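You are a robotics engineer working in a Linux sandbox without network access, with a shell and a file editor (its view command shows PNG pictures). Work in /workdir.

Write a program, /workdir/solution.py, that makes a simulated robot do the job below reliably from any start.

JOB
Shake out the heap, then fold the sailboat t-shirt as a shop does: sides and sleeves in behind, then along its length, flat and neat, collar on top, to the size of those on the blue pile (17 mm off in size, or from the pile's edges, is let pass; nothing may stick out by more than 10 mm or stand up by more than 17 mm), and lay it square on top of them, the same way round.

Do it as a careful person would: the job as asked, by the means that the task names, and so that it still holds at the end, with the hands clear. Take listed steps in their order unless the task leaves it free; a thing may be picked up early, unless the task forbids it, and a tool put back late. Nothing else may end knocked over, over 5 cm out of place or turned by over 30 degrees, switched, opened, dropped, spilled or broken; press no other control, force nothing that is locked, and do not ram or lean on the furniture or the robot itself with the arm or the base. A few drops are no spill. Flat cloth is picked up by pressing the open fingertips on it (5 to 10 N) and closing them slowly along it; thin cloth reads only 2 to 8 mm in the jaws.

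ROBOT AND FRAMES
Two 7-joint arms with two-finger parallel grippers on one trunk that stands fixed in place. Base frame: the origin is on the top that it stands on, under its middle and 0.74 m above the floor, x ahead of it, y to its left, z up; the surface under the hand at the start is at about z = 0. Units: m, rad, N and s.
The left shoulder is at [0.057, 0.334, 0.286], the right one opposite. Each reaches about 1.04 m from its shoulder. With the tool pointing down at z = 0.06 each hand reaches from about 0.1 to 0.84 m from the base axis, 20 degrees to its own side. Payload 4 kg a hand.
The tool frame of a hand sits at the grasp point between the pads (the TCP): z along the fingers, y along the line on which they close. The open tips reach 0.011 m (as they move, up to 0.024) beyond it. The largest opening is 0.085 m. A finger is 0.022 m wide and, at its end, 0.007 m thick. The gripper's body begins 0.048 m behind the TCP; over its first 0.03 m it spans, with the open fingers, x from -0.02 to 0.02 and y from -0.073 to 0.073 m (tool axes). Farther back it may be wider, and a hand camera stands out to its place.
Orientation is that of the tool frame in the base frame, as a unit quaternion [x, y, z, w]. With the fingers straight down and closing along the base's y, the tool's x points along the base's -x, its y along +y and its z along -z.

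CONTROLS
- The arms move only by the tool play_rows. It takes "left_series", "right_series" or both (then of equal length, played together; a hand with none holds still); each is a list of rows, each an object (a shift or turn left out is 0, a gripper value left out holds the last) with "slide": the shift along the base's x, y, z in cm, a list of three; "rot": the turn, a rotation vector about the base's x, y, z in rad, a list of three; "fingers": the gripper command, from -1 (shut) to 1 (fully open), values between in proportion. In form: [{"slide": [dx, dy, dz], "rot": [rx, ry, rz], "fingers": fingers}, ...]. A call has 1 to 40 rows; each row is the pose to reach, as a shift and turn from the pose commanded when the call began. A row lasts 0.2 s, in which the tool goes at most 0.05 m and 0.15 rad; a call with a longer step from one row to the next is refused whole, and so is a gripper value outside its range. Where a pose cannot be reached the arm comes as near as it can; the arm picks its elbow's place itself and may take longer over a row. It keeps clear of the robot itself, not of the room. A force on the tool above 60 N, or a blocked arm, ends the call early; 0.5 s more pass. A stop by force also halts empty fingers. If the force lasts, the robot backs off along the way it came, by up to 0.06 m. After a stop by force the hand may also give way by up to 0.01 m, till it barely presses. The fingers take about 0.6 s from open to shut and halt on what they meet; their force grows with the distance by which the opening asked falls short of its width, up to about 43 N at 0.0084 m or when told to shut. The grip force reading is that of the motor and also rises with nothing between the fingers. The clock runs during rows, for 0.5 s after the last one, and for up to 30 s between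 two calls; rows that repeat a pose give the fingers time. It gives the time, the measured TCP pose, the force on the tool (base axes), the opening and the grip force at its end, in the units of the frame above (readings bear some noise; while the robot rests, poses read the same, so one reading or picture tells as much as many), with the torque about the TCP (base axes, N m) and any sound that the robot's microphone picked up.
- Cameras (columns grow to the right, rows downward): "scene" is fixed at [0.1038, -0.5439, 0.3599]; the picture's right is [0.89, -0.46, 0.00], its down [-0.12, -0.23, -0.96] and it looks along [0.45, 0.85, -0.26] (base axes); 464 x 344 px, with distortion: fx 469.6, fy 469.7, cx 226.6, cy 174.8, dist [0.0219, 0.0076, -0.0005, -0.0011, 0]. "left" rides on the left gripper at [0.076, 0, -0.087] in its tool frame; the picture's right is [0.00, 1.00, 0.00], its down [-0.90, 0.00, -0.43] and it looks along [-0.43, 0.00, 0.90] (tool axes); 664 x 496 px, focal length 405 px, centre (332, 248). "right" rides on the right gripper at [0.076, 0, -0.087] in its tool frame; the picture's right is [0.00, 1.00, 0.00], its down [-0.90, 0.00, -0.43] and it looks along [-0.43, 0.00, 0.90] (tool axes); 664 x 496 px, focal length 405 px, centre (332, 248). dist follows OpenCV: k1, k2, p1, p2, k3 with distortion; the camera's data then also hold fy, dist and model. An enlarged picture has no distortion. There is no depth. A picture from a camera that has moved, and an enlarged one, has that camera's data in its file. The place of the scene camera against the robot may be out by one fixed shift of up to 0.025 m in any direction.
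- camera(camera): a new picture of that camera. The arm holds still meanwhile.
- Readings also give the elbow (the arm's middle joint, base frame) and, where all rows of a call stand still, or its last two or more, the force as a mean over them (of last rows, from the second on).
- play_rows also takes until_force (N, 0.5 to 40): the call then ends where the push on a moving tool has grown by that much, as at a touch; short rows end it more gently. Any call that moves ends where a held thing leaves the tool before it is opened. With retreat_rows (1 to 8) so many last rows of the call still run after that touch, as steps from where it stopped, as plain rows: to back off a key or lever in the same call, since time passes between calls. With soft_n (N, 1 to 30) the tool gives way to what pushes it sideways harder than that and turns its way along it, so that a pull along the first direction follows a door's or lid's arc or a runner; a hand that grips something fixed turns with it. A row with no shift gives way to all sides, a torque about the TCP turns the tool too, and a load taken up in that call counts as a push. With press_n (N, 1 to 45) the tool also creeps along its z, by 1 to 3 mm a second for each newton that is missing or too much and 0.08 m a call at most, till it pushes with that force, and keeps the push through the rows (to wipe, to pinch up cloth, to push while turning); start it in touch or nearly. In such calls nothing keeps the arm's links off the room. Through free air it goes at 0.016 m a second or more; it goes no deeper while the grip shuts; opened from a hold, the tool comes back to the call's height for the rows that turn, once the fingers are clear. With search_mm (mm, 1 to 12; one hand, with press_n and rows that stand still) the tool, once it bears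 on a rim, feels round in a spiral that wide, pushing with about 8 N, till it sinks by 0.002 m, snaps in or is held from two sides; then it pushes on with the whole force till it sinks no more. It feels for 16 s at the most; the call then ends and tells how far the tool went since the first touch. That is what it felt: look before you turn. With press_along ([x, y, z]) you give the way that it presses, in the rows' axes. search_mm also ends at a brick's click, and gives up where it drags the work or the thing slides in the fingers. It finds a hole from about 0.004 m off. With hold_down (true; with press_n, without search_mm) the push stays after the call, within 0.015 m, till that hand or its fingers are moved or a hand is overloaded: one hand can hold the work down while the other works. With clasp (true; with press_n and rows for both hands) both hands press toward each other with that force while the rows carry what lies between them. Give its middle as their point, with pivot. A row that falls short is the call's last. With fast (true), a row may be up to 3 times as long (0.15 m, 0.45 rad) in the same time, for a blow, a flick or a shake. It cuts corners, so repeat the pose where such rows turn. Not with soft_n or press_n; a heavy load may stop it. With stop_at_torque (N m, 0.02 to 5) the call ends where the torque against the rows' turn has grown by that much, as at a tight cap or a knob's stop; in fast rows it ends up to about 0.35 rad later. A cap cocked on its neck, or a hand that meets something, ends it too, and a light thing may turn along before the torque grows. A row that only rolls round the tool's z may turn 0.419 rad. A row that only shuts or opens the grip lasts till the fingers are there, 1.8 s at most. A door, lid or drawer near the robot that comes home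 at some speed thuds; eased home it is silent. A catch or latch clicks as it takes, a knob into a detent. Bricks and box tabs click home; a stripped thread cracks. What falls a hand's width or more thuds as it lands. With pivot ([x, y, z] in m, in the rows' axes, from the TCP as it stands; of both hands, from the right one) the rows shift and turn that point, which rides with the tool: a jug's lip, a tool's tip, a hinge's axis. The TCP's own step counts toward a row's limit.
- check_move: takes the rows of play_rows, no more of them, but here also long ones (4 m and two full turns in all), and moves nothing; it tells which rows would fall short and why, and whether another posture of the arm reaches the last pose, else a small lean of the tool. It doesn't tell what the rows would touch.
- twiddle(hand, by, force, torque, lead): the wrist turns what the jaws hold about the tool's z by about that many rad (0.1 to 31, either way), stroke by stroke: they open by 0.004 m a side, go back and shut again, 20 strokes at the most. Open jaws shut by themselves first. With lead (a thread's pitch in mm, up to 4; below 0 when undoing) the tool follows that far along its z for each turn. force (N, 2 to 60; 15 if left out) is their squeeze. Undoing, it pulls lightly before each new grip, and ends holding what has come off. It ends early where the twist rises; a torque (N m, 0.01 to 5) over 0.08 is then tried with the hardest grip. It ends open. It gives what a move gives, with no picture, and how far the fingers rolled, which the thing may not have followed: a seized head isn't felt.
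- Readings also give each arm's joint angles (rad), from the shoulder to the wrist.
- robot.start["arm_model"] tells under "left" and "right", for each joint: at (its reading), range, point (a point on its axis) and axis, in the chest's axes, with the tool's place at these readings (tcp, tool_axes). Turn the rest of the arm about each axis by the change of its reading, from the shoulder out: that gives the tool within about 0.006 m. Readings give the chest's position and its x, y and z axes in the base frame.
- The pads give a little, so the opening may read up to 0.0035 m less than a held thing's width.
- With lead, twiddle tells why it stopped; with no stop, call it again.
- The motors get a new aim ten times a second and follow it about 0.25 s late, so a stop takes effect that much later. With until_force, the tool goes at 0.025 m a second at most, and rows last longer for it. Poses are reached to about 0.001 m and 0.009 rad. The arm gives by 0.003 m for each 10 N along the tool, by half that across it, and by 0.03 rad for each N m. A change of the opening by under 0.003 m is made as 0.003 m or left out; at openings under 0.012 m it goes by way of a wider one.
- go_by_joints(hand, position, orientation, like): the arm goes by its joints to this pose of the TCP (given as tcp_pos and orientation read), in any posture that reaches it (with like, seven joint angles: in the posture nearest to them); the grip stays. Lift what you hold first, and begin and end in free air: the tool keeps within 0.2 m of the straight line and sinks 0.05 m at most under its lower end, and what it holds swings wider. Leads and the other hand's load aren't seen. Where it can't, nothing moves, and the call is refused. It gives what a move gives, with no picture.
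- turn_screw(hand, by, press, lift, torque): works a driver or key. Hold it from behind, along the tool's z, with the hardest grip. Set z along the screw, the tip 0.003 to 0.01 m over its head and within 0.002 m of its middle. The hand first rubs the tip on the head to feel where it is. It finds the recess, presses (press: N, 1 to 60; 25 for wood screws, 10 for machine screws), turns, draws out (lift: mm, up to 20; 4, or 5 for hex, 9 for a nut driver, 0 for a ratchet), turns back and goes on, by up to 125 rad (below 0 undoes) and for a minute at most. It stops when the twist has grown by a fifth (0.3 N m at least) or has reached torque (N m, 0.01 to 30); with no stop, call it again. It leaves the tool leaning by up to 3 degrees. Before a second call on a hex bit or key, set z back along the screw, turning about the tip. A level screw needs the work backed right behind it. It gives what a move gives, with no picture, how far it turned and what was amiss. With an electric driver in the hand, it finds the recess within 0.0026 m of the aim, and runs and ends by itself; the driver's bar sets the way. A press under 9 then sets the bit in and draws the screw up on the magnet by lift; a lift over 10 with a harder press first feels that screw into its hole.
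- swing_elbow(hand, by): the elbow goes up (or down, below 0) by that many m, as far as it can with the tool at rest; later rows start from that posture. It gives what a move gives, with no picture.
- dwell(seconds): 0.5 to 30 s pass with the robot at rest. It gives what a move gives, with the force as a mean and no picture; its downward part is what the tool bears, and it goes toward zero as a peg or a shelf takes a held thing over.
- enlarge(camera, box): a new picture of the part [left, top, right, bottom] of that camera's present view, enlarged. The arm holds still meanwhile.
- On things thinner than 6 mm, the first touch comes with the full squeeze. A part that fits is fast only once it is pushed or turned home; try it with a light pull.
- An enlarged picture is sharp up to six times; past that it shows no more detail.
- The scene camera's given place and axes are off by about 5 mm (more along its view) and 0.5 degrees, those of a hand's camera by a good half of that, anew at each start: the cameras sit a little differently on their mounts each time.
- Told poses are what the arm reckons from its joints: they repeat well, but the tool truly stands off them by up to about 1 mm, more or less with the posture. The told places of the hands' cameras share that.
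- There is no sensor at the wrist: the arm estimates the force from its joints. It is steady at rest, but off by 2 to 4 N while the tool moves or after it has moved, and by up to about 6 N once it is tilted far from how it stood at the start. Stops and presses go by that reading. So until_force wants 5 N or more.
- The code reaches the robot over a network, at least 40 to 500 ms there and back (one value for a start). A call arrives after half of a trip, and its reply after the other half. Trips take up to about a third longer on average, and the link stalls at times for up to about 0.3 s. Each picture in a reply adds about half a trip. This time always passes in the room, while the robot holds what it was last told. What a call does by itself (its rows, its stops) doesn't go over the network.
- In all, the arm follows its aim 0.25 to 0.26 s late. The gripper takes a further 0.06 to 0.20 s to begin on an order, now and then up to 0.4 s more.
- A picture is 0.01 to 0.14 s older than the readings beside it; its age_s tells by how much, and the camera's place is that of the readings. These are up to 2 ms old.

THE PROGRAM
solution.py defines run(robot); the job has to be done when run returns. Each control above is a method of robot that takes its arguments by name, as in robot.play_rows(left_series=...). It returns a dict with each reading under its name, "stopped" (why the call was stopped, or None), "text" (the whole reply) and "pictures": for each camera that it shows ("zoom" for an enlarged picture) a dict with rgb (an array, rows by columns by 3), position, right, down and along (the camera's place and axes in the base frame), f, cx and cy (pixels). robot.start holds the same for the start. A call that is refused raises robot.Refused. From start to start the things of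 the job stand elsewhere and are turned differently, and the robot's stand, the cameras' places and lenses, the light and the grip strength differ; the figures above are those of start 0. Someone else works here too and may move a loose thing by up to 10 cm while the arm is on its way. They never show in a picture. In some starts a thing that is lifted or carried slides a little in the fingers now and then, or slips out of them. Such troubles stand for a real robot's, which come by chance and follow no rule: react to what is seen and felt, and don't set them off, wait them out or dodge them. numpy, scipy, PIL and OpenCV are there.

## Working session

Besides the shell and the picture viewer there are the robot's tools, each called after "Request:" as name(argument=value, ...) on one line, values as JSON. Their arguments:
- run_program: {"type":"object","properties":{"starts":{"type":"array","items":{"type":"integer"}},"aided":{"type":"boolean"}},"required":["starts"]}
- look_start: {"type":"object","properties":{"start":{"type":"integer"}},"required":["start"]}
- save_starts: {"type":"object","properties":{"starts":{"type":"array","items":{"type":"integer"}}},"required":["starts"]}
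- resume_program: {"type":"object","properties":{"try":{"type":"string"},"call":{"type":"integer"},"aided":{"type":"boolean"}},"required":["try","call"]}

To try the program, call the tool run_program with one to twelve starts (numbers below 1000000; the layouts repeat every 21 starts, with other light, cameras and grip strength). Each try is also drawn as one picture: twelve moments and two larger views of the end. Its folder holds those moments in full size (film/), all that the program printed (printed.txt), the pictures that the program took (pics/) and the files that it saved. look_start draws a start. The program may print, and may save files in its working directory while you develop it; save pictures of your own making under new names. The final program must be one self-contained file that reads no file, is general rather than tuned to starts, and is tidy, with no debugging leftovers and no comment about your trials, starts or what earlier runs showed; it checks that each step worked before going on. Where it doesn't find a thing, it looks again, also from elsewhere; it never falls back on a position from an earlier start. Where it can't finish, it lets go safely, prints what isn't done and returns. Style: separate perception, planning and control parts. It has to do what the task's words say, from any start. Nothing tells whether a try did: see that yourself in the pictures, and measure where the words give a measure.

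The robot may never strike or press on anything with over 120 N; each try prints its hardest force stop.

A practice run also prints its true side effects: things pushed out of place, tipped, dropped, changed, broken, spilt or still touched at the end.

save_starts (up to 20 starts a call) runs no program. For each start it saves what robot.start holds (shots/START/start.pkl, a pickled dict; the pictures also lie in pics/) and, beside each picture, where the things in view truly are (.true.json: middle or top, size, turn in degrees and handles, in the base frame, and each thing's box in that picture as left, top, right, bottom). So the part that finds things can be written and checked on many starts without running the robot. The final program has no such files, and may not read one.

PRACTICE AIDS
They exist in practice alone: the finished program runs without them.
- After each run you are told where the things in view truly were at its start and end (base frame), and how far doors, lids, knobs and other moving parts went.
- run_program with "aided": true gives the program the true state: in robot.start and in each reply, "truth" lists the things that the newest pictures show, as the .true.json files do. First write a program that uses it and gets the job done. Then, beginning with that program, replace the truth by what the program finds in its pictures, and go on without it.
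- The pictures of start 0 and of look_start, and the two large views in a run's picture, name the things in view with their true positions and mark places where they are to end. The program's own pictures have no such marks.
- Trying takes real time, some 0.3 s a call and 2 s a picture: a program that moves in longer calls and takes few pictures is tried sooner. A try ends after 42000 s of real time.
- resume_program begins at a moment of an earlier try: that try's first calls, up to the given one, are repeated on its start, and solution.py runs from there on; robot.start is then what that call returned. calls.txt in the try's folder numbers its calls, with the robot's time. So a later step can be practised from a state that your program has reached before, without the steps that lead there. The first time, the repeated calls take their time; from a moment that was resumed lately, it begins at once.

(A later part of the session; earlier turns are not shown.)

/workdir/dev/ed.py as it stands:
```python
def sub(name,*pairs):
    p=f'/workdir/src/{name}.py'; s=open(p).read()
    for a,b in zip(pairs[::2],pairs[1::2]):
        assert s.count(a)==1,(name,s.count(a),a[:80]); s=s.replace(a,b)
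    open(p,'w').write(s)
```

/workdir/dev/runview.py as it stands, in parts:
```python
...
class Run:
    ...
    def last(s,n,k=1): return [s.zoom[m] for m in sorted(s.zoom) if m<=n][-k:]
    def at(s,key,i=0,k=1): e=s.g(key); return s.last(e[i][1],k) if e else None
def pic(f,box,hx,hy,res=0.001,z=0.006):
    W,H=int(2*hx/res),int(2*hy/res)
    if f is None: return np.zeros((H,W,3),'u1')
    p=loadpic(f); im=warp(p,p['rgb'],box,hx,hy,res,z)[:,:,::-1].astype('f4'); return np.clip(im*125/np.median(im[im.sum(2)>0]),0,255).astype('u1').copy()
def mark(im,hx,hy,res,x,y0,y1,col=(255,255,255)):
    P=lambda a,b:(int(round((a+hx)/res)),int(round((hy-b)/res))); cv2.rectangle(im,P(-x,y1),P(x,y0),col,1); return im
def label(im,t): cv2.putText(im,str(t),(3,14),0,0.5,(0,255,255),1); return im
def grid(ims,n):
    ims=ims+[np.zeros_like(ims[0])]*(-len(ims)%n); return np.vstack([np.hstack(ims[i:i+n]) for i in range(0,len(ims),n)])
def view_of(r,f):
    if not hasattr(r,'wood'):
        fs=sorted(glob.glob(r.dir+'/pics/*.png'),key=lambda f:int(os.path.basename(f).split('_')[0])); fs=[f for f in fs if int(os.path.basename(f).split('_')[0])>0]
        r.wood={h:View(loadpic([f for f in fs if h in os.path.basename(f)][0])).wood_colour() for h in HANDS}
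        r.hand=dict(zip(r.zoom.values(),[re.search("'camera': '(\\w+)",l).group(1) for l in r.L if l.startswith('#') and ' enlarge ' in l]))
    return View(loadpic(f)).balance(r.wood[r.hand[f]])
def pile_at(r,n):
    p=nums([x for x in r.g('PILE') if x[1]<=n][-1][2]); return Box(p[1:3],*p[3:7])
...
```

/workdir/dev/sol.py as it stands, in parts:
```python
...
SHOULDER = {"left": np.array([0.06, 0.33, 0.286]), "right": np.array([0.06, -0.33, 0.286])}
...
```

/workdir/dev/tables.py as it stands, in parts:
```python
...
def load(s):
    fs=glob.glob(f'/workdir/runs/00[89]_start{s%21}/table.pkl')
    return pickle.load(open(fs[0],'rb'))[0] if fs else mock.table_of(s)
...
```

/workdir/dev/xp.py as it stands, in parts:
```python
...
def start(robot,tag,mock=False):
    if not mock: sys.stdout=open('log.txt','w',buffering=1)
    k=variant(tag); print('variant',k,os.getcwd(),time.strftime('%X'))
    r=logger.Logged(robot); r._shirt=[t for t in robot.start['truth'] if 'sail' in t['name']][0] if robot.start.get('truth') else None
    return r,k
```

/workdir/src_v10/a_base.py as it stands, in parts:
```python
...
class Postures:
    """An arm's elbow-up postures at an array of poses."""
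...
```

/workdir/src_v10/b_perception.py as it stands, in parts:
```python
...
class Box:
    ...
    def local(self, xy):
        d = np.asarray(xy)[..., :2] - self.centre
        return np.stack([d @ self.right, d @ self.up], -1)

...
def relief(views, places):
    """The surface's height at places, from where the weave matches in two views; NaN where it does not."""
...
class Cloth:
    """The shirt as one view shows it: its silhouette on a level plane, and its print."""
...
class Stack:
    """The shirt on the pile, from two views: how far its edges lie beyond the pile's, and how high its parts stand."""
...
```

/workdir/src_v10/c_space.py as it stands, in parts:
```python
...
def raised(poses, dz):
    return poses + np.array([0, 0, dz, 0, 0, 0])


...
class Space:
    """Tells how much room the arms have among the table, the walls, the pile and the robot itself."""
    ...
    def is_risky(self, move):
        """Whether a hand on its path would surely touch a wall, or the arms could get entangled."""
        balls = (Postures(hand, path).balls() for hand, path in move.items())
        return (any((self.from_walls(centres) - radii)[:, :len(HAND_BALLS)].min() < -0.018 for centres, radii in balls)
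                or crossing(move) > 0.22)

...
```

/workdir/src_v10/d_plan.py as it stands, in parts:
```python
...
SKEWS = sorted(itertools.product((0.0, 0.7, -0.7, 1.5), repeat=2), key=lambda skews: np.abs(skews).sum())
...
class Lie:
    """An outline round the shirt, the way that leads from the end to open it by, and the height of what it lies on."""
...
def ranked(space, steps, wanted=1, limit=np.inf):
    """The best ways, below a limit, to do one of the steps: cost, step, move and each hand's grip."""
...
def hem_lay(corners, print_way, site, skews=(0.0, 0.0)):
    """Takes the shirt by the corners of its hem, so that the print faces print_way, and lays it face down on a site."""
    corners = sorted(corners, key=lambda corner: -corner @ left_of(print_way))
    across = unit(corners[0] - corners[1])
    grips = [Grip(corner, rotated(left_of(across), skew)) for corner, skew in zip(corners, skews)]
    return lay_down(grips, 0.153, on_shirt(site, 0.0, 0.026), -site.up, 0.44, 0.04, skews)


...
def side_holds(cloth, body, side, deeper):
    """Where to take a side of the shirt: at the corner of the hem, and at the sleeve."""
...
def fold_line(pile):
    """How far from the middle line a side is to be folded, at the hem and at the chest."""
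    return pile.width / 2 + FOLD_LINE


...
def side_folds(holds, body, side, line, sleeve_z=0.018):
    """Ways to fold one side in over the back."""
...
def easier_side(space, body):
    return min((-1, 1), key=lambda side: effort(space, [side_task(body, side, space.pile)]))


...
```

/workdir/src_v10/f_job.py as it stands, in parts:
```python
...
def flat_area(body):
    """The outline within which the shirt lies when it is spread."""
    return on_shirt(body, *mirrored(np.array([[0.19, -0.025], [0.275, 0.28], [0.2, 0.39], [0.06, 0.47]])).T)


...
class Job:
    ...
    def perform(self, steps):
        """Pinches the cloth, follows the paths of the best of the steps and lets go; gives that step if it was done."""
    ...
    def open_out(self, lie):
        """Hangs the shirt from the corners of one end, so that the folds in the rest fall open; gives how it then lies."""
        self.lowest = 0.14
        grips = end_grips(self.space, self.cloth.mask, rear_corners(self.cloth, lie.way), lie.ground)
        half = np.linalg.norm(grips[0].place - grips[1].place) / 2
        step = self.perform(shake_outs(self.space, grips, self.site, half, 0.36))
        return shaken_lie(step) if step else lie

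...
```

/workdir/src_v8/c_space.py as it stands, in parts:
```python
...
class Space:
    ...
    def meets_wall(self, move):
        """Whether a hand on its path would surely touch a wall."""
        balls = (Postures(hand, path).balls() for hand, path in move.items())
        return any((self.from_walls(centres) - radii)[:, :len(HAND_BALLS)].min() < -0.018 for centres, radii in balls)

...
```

```bash
cd /workdir/dev; cat > t48.py <<'E'
from runview import *
import pickle
np.set_printoptions(precision=3,suppress=True,linewidth=200)
r=Run('024_start463'); table,wood=pickle.load(open(r.dir+'/table.pkl','rb'))
sp=Space(); sp.table=table; n=r.g('BODY')[0][1]; sp.pile=pile_at(r,n)
c=Cloth(view_of(r,r.last(n)[0]),table,sp.pile,0.004)
side=easier_side(sp,r.body); print(side,table.corners,table.walls)
for cost,step,move,grips in ranked(sp,list(side_folds(side_holds(c,r.body,side,0),r.body,side,fold_line(sp.pile),0.016)),3):
    p=move['right']; a=Postures('right',np.vstack([raised(p[0],0.045),raised(p[0],0.136),p]))
    print(round(cost,1),step.drawback,p[0],'span',np.linalg.norm(a.wrist-SHOULDER['right'],axis=1),'pitch',a.pitch,'slack',a.slack)
E
./py t48.py; cat ../start0/pics/000_left.json | head -c 300; ./py - <<'E'
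import pickle,glob
s=pickle.load(open(sorted(glob.glob('/workdir/shots/*/start.pkl'))[0],'rb'))
for j in s['arm_model']['right']['joints'] if 'joints' in s['arm_model']['right'] else s['arm_model']['right']: print(j)
E
grep -l "joint 4 at its end" ../runs/0{18,19,20,21,22,23,24}*/log.txt | tr '\n' ' '
```

```text
-1 [[ 0.528 -0.382]
 [ 0.534  0.422]
 [ 0.484  0.436]
 [ 0.12   0.42 ]
 [-0.06   0.326]
 [-0.06  -0.322]
 [ 0.13  -0.378]] [[ 1.    -0.007  0.531]]
6.6 5.0 [ 0.154 -0.295  0.004  0.935  0.334  0.453] span [0.271 0.3   0.267 0.272 0.264 0.264 0.301 0.335 0.351 0.359] pitch [0.561 0.258 0.728 0.601 0.468 0.365 0.491 0.597 0.656 0.522] slack [0.021 0.016 0.017 0.022 0.014 0.014 0.039 0.05  0.056 0.042]
8.3 6.8 [ 0.154 -0.295  0.004  0.935  0.334  0.453] span [0.271 0.3   0.267 0.272 0.264 0.264 0.301 0.335 0.351 0.359] pitch [0.561 0.258 0.728 0.601 0.468 0.365 0.491 0.597 0.656 0.522] slack [0.021 0.016 0.017 0.022 0.014 0.014 0.039 0.05  0.056 0.042]
8.6 6.8 [ 0.154 -0.295  0.004  0.935  0.334  0.453] span [0.271 0.3   0.267 0.272 0.264 0.264 0.301 0.335 0.351 0.359] pitch [0.561 0.258 0.728 0.601 0.468 0.365 0.491 0.597 0.656 0.522] slack [0.021 0.016 0.017 0.022 0.014 0.014 0.039 0.05  0.056 0.042]
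{"position": [0.3302, 0.2143, 0.3605], "right": [0.0021, 1.0, 0.0003], "down": [0.9026, -0.002, 0.4307], "along": [0.4307, -0.0006, -0.9026], "f": 404.7, "cx": 332.0, "cy": 248.0, "age_s": 0.044}at
range
point
axis
slides
tcp
tool_axes
../runs/019_start322/log.txt ../runs/019_start328/log.txt ../runs/022_start406/log.txt ../runs/022_start409/log.txt ../runs/022_start426/log.txt ../runs/023_start431/log.txt ../runs/023_start442/log.txt ../runs/024_start463/log.txt 
```

```bash
cd /workdir/dev; ./py - <<'E'
import pickle,glob,numpy as np
np.set_printoptions(precision=4,suppress=True)
s=pickle.load(open(sorted(glob.glob('/workdir/shots/*/start.pkl'))[0],'rb'))
m=s['arm_model']['right']
print(np.array(m['range'])); print(np.array(m['point'])); print(m['at'])
E
for s in 019_start322 019_start328 022_start409 022_start426 023_start431 023_start442; do echo $s $(grep -c "joint 4 at its end" ../runs/$s/log.txt); grep -B3 -m1 "joint 4 at its end" ../runs/$s/log.txt | sed 's/; no clear posture.*//; s/F=\[[^]]*\]//g; s/real=[0-9]*//' | cut -c1-260 | tail -3; done; grep -oh "row [0-9]*: [a-z][a-z 0-9]*" ../runs/0{20,21,22,23,24}*/log.txt | sed 's/row [0-9]*: //' | sort | uniq -c | sort -rn | head
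```

```text
[[-3.0543  3.0543]
 [-2.1991  2.1991]
 [-3.0543  3.0543]
 [ 0.0349  2.5307]
 [-3.0543  3.0543]
 [-2.042   2.042 ]
 [-3.0543  3.0543]]
[[ 0.06   -0.33   -0.1283]
 [ 0.0591 -0.3353  0.    ]
 [ 0.1235 -0.3523  0.1997]
 [ 0.1854 -0.3578  0.4008]
 [ 0.3449 -0.2314  0.3551]
 [ 0.4276 -0.1697  0.3311]
 [ 0.4275 -0.1697  0.1636]]
[-0.16197, 0.32027, -0.7751, 1.57219, 0.22899, 1.34251, 2.50175]
019_start322 50
STACK 160 [ 0.003  0.004  0.011 -0.027] 0.064 0.018 ['it is not square on the pile', 'a part of it stands up']
#161 camera n=0 {'camera': 'scene'}  t=None
#162 check_move n=19 {}  t=None !! right hand would fall short: row 17, 18, 19 (row 17: joint 4 at its end (1 is at the shoulder); short by 0.018 m and 0.105 rad
019_start328 26
#183 camera n=0 {'camera': 'scene'}  t=None
#184 check_move n=16 {}  t=None !! left hand would fall short: row 15, 16 (row 15: the arm would meet the other arm; short by 0.014 m and 0.017 rad; another posture of the arm reaches the last pose)
right hand would fall short: row 15, 16 (row 15: joint 4 at its end (1 is at the shoulder); short by 0.018 m and 0.07 rad
022_start409 65
STACK 200 [ 0.013 -0.015 -0.003 -0.004] 0.068 0.014 []
#201 camera n=0 {'camera': 'scene'}  t=None
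#202 check_move n=9 {}  t=None !! right hand would fall short: row 9 (row 9: joint 4 at its end (1 is at the shoulder); short by 0.02 m and 0.052 rad
022_start426 64
#203 check_move n=20 {}  t=None
#204 play_rows n=20 {}  t=503.6 l:[0.246, 0.399, 0.155] w=0.0540 g=0.0  q=[0.1, 0.2, 0.6, 2.3, -0.2, 1.0, 0.3] e=[0.15, 0.32, 0.7] r:[0.324, 0.32, 0.214] w=0.0540 g=0.0  q=[1.0, 1.1, 0.1, 0.5, -0.5, 1.6, -0.4] e=[0.26, -0.01, 0.48]
#205 check_move n=10 {}  t=None !! right hand would fall short: row 5, 6, 7, 8, 9, 10 (row 5: joint 4 at its end (1 is at the shoulder); short by 0.006 m and 0.07 rad
023_start431 16
#223 check_move n=29 {}  t=None
#224 play_rows n=29 {}  t=378.3 l:[0.395, 0.361, 0.184] w=0.0543 g=0.0  q=[0.1, 0.2, 0.1, 2.0, 0.0, 0.9, -0.4] e=[0.16, 0.33, 0.7] r:[0.278, 0.144, 0.147] w=0.0543 g=0.1  q=[1.0, 0.7, -0.3, 1.4, 0.3, 1.1, 0.8] e=[0.21, -0.1, 0.61]
#225 check_move n=12 {}  t=None !! right hand would fall short: row 11 (row 11: joint 4 at its end (1 is at the shoulder); short by 0.006 m and 0.035 rad; another posture of the arm reaches the last pose)
023_start442 4
#162 swing_elbow n=0 {'hand': 'left', 'by': 0.021210381324352472}  t=302.4 l:[0.222, -0.24, 0.113] w=0.0484 g=0.0  q=[1.6, 0.7, 0.2, 1.7, 0.4, 0.4, -1.1] e=[0.06, 0.07, 0.62] !! left hand out of reach, approached as far as the arm can: row 1
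#163 check_move n=3 {}  t=None !! left hand would fall short: row 2, 3 (row 2: the arm would meet the robot's body; short by 0.018 m and 0.052 rad
#164 check_move n=17 {}  t=None !! left hand would fall short: row 16, 17 (row 16: joint 4 at its end (1 is at the shoulder); short by 0.011 m and 0.052 rad
    189 joint 4 at its end 
    101 the arm would meet the other arm
     18 the arm would meet the robot
     18 joint 6 at its end 
      4 joint 6
```

```bash
cd /workdir; cp src_v8/f_job.py src/f_job.py; cp src_v8/d_plan.py src/d_plan.py; cd dev; cat ed.py; ./py - <<'E'
from ed import sub
sub('d_plan','not space.meets_wall(option[2])','not space.is_risky(option[2])')
sub('f_job','''            if self.perform(hem_lay(corners, up if cloth.face_up else -up, self.site, skews) for skews in SKEWS):
                lie = Lie(flat_area(self.site), -self.site.up)
''','''            try:
                if self.perform(hem_lay(corners, up if cloth.face_up else -up, self.site, skews) for skews in SKEWS):
                    lie = Lie(flat_area(self.site), -self.site.up)
            except Blocked:
                lie = self.open_out(Lie(lie.outline, -up))
''')
E
python build.py; cat > v18.py <<'E'
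import sys,pickle
from runview import *
ims=[]
for a in sys.argv[1:]:
    name,k=a.split(':'); b,s=name.split('_'); r=Run(f'{b}_start{s}'); e=r.g('STACK')[int(k)]
    table,wood=pickle.load(open(r.dir+'/table.pkl','rb')); pile=pile_at(r,r.g('STACK')[0][1]); fs=r.last(e[1],2)
    views=[view_of(r,f) for f in fs]; st=Stack(views,table,pile); print(a,np.round(st.overhang,3))
    hx,hy,res=0.125,0.14,0.001
    for f,v in zip(fs,views):
        im=pic(f,pile,hx,hy,res,pile.height+0.017); c=Cloth(v,table,pile,pile.height+0.017)
        q=pile.local(c.outline); cv2.polylines(im,[np.column_stack([(q[:,0]+hx)/res,(hy-q[:,1])/res]).astype('i4')],True,(0,0,255),1)
        ims.append(label(mark(im,hx,hy,res,pile.width/2,-pile.length/2,pile.length/2),a))
    X,Y=np.meshgrid(np.arange(-hx,hx,res),np.arange(hy,-hy,-res)); P=pile.at(X,Y)
    h=relief(views,P[::2,::2].reshape(-1,2)).reshape(P[::2,::2].shape[:2])
    im=cv2.applyColorMap(np.clip((np.nan_to_num(h)-0.02)/0.06*255,0,255).astype('u1'),cv2.COLORMAP_JET); im[np.isnan(h)]=0
    ims.append(mark(cv2.resize(im,ims[-1].shape[1::-1],interpolation=0),hx,hy,res,pile.width/2,-pile.length/2,pile.length/2))
cv2.imwrite('/workdir/view/a.png',grid(ims,6))
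E
./py v18.py 022_426:0 022_426:1 022_409:0 022_409:1 022_405:0 022_404:0 024_468:0 022_419:0
```

```text
def sub(name,*pairs):
    p=f'/workdir/src/{name}.py'; s=open(p).read()
    for a,b in zip(pairs[::2],pairs[1::2]):
        assert s.count(a)==1,(name,s.count(a),a[:80]); s=s.replace(a,b)
    open(p,'w').write(s)
022_426:0 [ 0.022 -0.016  0.005  0.003]
022_426:1 [ 0.021 -0.004 -0.004  0.008]
022_409:0 [ 0.013 -0.015 -0.003 -0.004]
022_409:1 [ 0.008 -0.007 -0.006  0.001]
022_405:0 [ 0.018  0.007 -0.    -0.002]
022_404:0 [ 0.029 -0.006  0.009 -0.01 ]
024_468:0 [ 0.019 -0.01   0.005  0.004]
022_419:0 [-0.008  0.002 -0.005 -0.002]
```

View /workdir/view/a.png

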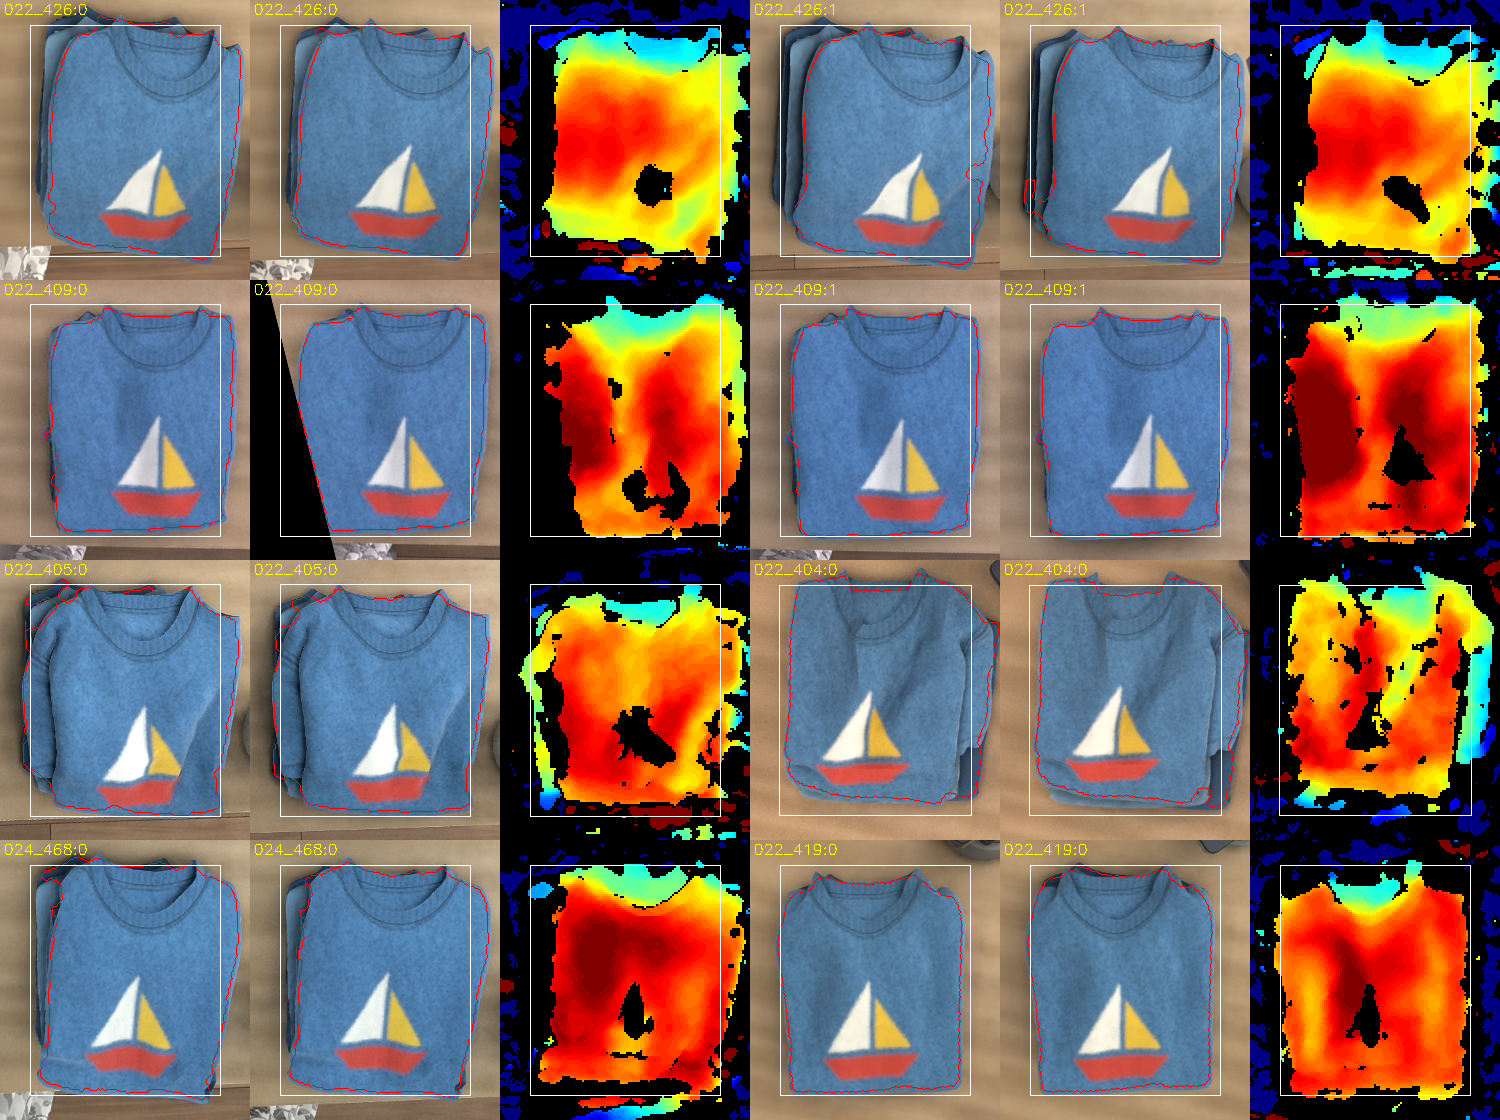

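```bash
cd /workdir; ls; wc -l src/*.py dev/sol.py; cat solution.py; ls runs | tail -5
```

```text
dev
keep
pics
runs
shots
solution.py
src
src_v1
src_v10
src_v2
src_v3
src_v4
src_v5
src_v6
src_v7
src_v8
src_v9
start0
view
   148 src/a_base.py
   438 src/b_perception.py
   286 src/c_space.py
   447 src/d_plan.py
   312 src/e_control.py
   358 src/f_job.py
  1989 dev/sol.py
  3978 total
import sys,traceback; sys.path[:0]=['/workdir/dev']
import exp12
def run(robot):
    try: exp12.run(robot)
    except Exception: print(traceback.format_exc(),flush=True)
024_start475
024_start479
024_start480
024_start495
024_start501
```

```bash
cd /workdir; cat src/f_job.py
```

```text
# ----------------------------------------------------------------------------
# The job
# ----------------------------------------------------------------------------

SIDE_OUT, SIDE_IN = 0.019, 0.028  # how far a folded side may lie outside and inside its line
TOLERANCE = 0.017
FOLD_TRIES = 2


def flat_area(body):
    """The outline within which the shirt lies when it is spread."""
    return on_shirt(body, *mirrored(np.array([[0.19, -0.025], [0.275, 0.28], [0.2, 0.39], [0.06, 0.47]])).T)


def square_round(points, margin):
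    """The corners of a rectangle that holds the points with a margin."""
    centre, sides, degrees = cv2.minAreaRect(points.astype(np.float32))
    return Box(centre, np.radians(degrees), sides[1], sides[0]).corners(margin)


def sight_points(outline, z=0.0):
    return np.pad(dense(outline, 0.12), ((0, 0), (0, 1)), constant_values=z)


class Job:
    def __init__(self, robot):
        self.space = Space()
        self.arms = Arms(robot, self.space)
        self.table = self.site = self.cloth = self.doubted = self.home = None
        self.way_back = []
        self.stacked = False
        self.lowest = 0.14

    def survey(self):
        """Finds the table, and returns views of all of it."""
        arms = self.arms
        sides = dict(zip(HANDS, (1, -1)))
        near = {hand: pose([0.40, 0.17 * side], 0.43, 0.0) for hand, side in sides.items()}
        far = {hand: pose([0.46, 0.17 * side], 0.44, -side * (np.pi - 0.15), [-0.2, 0.0]) for hand, side in sides.items()}
        views = []
        for station in (near, far):
            arms.travel(station, FULL_OPENING, 0.2)
            views += [arms.picture(hand) for hand in HANDS]
        arms.wood = arms.wood or {hand: view.wood_colour() for hand, view in zip(HANDS, views)}
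        if any(colour is None for colour in arms.wood.values()):
            raise Failure("the table was not found")
        for hand, view in zip(HANDS * 2, views):
            view.balance(arms.wood[hand])
        self.table = self.space.table = self.table or Table(views)
        return views

    def find_pile(self, views=()):
        """Measures the pile from above: where the views show it, else where it was, else wherever it is found."""
        for attempt in range(4):
            top = max((pile_top(view, 0.03)[0] for view in views), key=area_of, default=None)
            if top is None:
                outline = self.space.pile.corners(0.04)
            elif area_of(top) > 0.008:
                outline = square_round(outline_of(top), 0.045 + 0.02 * attempt)
            else:
                views = self.survey()
                continue
            views = self.arms.look_twice(sight_points(outline, 0.03), 0.38 + 0.03 * attempt, self.lowest)
            pile = fit_pile(views)
            if pile is not None:
                self.space.pile = pile
                return
        raise Failure("the pile was not found")

    def whereabouts(self, cloths):
        """An outline round the shirt as it was seen; the whole table is searched if it was not."""
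        if not any(cloth.found for cloth in cloths):
            cloths = [Cloth(view, self.table, self.space.pile) for view in self.survey()]
        cloth = max(cloths, key=lambda cloth: (cloth.found and cloth.whole, cloth.area))
        if not cloth.found:
            raise Failure("the shirt was not found")
        return square_round(cloth.outline, 0.03 if cloth.whole else 0.07)

    def see(self, outline, height=0.48, z=0.004, pair=False):
        """Looks at the shirt where it should lie, and again wherever that does not show all of it."""
        for _ in range(3):
            views = self.arms.look(sight_points(outline), height, pair, self.lowest)
            cloths = [Cloth(view, self.table, self.space.pile, z) for view in views]
            if all(cloth.whole for cloth in cloths):
                break
            outline = self.whereabouts(cloths)
        if not cloths[0].found:
            raise Failure("the shirt was not found")
        self.cloth = cloths[0]
        return cloths

    def approach(self, steps):
        """Brings the open hands above the grips of the best of the steps; gives it, its move, grips and pinch.

        A way on which the arms fall short in mid-air is taken only if there is no other.
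        """
        def hover(step, move, grips):
            pinch = {hand: step.pinch(grip, move[hand][0]) for hand, grip in grips.items()}
            self.arms.make_ready({hand: np.vstack([raised(touching(*grip, step.opening), 0.045), move[hand]])
                                  for hand, grip in pinch.items()}, step.opening, self.lowest)
            return step, move, grips, pinch

        makeshifts = []
        for way in ways_to_do(self.space, list(steps)):
            with contextlib.suppress(Blocked):
                ready = hover(*way)
                short = self.arms.shortfalls(way[1])
                if not short.any():
                    return ready
                if not short[0] and not short[-2]:
                    makeshifts.append((short.mean(), way))
        if not makeshifts:
            raise Blocked("the arms cannot make the move")
        return hover(*min(makeshifts, key=lambda makeshift: makeshift[0])[1])

    def has_moved(self, grips):
        """Whether the hands, above their grips, see the cloth elsewhere than it was, and no new look has ruled that out."""
        if self.doubted and self.cloth.lies_like(self.doubted):
            return False
        changes = np.array([self.cloth.changes(self.arms.picture(hand).balance(self.arms.wood[hand]), grip.place)
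                            for hand, grip in grips.items()])
        self.doubted = self.cloth if changes[:, 0].max() > 0.5 or changes[:, 1].min() > 0.7 else None
        return self.doubted is not None

    def perform(self, steps):
        """Pinches the cloth, follows the paths of the best of the steps and lets go; gives that step if it was done."""
        step, move, grips, pinch = self.approach(steps)
        if self.has_moved(grips):
            return None
        holding = {hand: path[:-1] for hand, path in move.items()}
        try:
            self.arms.touch(pinch, step.opening)
            if step.thickness is None:
                self.arms.draw(holding, step.pace)
                return step
            done = self.arms.pinch(pinch, step.opening, step.thickness) and self.arms.carry(holding, step.pace, step.shake)
        except Blocked as trouble:
            self.back_off(trouble)
            return None
        self.arms.release(move, 0.028 if done and not step.shake else 0.04)
        return step if done else None

    def back_off(self, trouble):
        """Lets go after a move was blocked, and keeps more room from then on."""
        print(f"Backing off: {trouble}.")
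        self.arms.let_go()
        self.space.margin = min(self.space.margin + 0.01, 0.04)

    def insist(self, steps, outline, height, z):
        """Performs one of the steps that a function plans; where that fails, looks and plans again with a deeper grip."""
        for deeper in (0.0, 0.005, 0.01):
            if self.perform(steps(deeper)):
                return
            self.see(outline, height, z)
        raise Failure("the cloth could not be picked up")

    def shake_out(self, outline):
        """Takes the heap by its far ends, where the sleeves tend to lie, and shakes it out; gives how it then lies."""
        self.lowest = 0.14
        for _ in range(4):
            heap = footprint(self.see(outline, 0.42, pair=True))
            step = self.perform(shake_outs(self.space, end_grips(self.space, heap, far_ends(heap)), self.site, 0.195, 0.30))
            if step:
                return shaken_lie(step)
            outline = square_round(self.cloth.outline, 0.05)
        raise Failure("the heap could not be picked up")

    def open_out(self, lie):
        """Hangs the shirt from the corners of one end, so that the folds in the rest fall open; gives how it then lies."""
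        self.lowest = 0.14
        grips = end_grips(self.space, self.cloth.mask, rear_corners(self.cloth, lie.way), lie.ground)
        half = np.linalg.norm(grips[0].place - grips[1].place) / 2
        step = self.perform(shake_outs(self.space, grips, self.site, half, 0.36))
        return shaken_lie(step) if step else lie

    def spread(self, lie):
        """Lays the shirt out by its hem until it lies flat on its front, and gives its body."""
        for _ in range(8):
            cloth, = self.see(lie.outline, z=lie.ground + (0.012 if lie.ground else 0.004))
            hem = find_hem(cloth)
            if hem is None:
                lie = self.open_out(lie)
                continue
            self.lowest = 0.08
            corners, up = hem
            body = fit_body(cloth, bearing(up))
            in_place = np.abs(body.corners() - self.site.corners()).max() < 0.06
            if in_place and not cloth.face_up and lies_flat(cloth, body):
                return body
            try:
                if self.perform(hem_lay(corners, up if cloth.face_up else -up, self.site, skews) for skews in SKEWS):
                    lie = Lie(flat_area(self.site), -self.site.up)
            except Blocked:
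                lie = self.open_out(Lie(lie.outline, -up))
        raise Failure("the shirt would not lie flat")

    def fold_side(self, body, side, line, sleeve_z, area, height):
        """Folds one side and its sleeve in over the back, and brings in whatever then still sticks out."""
        self.insist(lambda deeper: side_folds(side_holds(self.cloth, body, side, deeper), body, side, line, sleeve_z),
                    flat_area(body), 0.48, 0.004)
        for tucks_left in (2, 1, 0):
            self.see(area, height, 0.008)
            least, tip, excess = side_edge(self.cloth, body, side, line[1])
            if least < line.mean() - SIDE_IN:
                break
            if excess < SIDE_OUT:
                return
            if tucks_left:
                self.perform(tucks(self.cloth, tip, excess, side * body.right))
        raise Misfolded("a side is not folded in", Lie(area, side * body.right))

    def slide(self, body, folded):
        """Where the second side is cramped, draws the shirt away from it; gives the body as it then lies."""
        distance, before = slide_distance(self.space, body, folded), self.cloth
        if not distance:
            return body
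        self.perform(slides(body, folded, distance))
        self.see(flat_area(body), 0.48, 0.008)
        return moved_body(body, before, self.cloth)

    def fold_sides(self, body):
        """Folds both sides in, and gives the strip that is left."""
        pile, side = self.space.pile, easier_side(self.space, body)
        self.fold_side(body, side, fold_line(pile), 0.016, flat_area(body), 0.48)
        body = self.slide(body, side)
        line = second_fold_line(self.cloth, body, side, pile)
        self.fold_side(body, -side, line, 0.022, Box(body.centre, body.angle, 0.26, 0.48).corners(), 0.4)
        return fit_box(self.cloth.mask, body.angle)

    def fold_length(self, strip):
        """Folds the collar end over the hem, and gives the packet."""
        self.insist(lambda deeper: length_folds(*shoulders(self.cloth, strip), strip, self.space.pile, deeper),
                    strip.corners(0.04), 0.4, 0.008)
        self.find_pile()
        area = Box(strip.at(0.0, -0.15), strip.angle, 0.27, 0.32).corners()
        self.see(area, 0.34, 0.016)
        packet, pile = fit_box(self.cloth.mask, strip.angle + np.pi), self.space.pile
        droop = max(0.0, -self.table.inside(packet.at(0.0, pile.length - packet.length / 2)))
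        misfit = max(abs(packet.length - pile.length) - droop, abs(packet.width - pile.width))
        if not self.cloth.face_up or misfit > 0.03:
            raise Misfolded("the shirt is not folded to the size of the pile", Lie(area, strip.up))
        return packet

    def inspect(self):
        pile = self.space.pile
        return Stack(self.arms.look_twice(sight_points(pile.corners(0.04), pile.height), 0.36, self.lowest), self.table, pile)

    def stack(self, packet):
        """Lays the packet on the pile, collar on top, and pats down what stands up."""
        def steps(angle, deeper, ground=0.0):
            box = fit_box(self.cloth.mask, angle)
            return stackings(fold_holds(self.cloth, box, deeper), box, pile, ground)

        pile = self.space.pile
        self.lowest = pile.height + 0.08
        self.insist(lambda deeper: steps(packet.angle, deeper), packet.corners(0.045), 0.34, 0.016)
        stack = self.inspect()
        for deeper, limit in ((0.0, 0.015), (0.005, 0.018)):
            if stack.lies_off(limit) and stack.cloth.face_up:
                self.cloth = stack.cloth
                with contextlib.suppress(Blocked):
                    self.perform(steps(pile.angle, deeper, pile.height + 0.005))
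                stack = self.inspect()
        for least in (0.008, 0.01):
            if stack.bumps(least):
                move = self.space.fit(pats(stack.bumps(least), stack.top + 0.005))[0][1]
                with contextlib.suppress(Blocked):
                    self.arms.make_ready(move, 0.02, self.lowest)
                    self.arms.pat(move)
                stack = self.inspect()
        self.stacked = True
        text = "the shirt is on the pile, but " + " and ".join(stack.faults(TOLERANCE))
        if stack.faults(TOLERANCE + 0.002):
            raise Misfolded(text, Lie(pile.corners(0.05), -pile.up, pile.height + 0.005))
        if stack.faults(TOLERANCE):
            raise Failure(text)

    def push_pile(self, goal):
        """Pushes the pile towards a place, along the one of its axes that leads nearest to it."""
        pile = self.space.pile
        shift = max((axis * (axis @ (goal - pile.centre)) for axis in (self.home.right, self.home.up)), key=np.linalg.norm)
        for _, move in pushes(self.space, shift)[:5]:
            with contextlib.suppress(Blocked):
                self.arms.make_ready(move, FULL_OPENING, max(self.lowest, pile.height + 0.05))
                if not self.arms.shortfalls(move).any():
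                    break
        else:
            raise Blocked("the arms cannot push the pile")
        try:
            self.arms.follow({hand: path[1:] for hand, path in move.items()}, 0.02, regardless=True)
        except Blocked as trouble:
            self.back_off(trouble)
        self.space.pile = pile.shifted(shift)

    def make_room(self, heap):
        """Chooses where to fold; where the pile leaves too little room, it is pushed aside for the time being."""
        self.home = self.space.pile
        for shift in choose_route(self.space, heap):
            self.way_back.insert(0, self.space.pile.centre)
            self.push_pile(self.space.pile.centre + shift)
            self.find_pile()
        self.site = choose_site(self.space)[1]

    def find_stack(self):
        """Measures where the pile is from the shirt that lies on it."""
        pile = self.space.pile
        view, = self.arms.look(sight_points(pile.corners(0.05), pile.height), 0.4, False, self.lowest)
        cloth = Cloth(view, self.table, self.home, self.home.height + 0.017)
        if not cloth.whole:
            raise Failure("the shirt was not seen on the pile")
        box = fit_box(cloth.mask, pile.angle)
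        self.space.pile = Box(box.centre, box.angle, pile.width, pile.length, pile.height)

    def put_pile_back(self):
        """Pushes the pile back the way it came, if it was pushed aside."""
        if self.stacked:
            self.space.pile = copy.copy(self.space.pile)
            self.space.pile.height += STACKED
        for goal in self.way_back + self.way_back[-1:] * 2:
            if np.linalg.norm(goal - self.space.pile.centre) > 0.025:
                self.push_pile(goal)
                if self.stacked:
                    self.find_stack()
                else:
                    self.find_pile()
        if self.way_back and np.linalg.norm(self.home.centre - self.space.pile.centre) > 0.04:
            raise Failure("the pile is not back in its place")

    def fold_and_stack(self):
        views = self.survey()
        self.find_pile(views)
        cloths = [Cloth(view, self.table, self.space.pile) for view in views]
        outline = self.whereabouts(cloths)
        heap = footprint(cloths)
        self.make_room(outline_of(heap) if heap.any() else dense(outline))
        lie = self.shake_out(outline)
        for tries_left in range(FOLD_TRIES - 1, -1, -1):
            self.stacked = False
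            try:
                return self.stack(self.fold_length(self.fold_sides(self.spread(lie))))
            except Misfolded as trouble:
                if not tries_left:
                    raise
                print(f"Starting again: {trouble}.")
                lie = trouble.lie


def run(robot):
    job, undone = Job(robot), []
    for part in (job.fold_and_stack, job.put_pile_back):
        try:
            part()
        except (Failure, robot.Refused) as trouble:
            job.arms.let_go()
            undone.append(str(trouble))
    print(f"Not done: {'; '.join(undone)}." if undone else "The shirt lies folded on the pile.")
```

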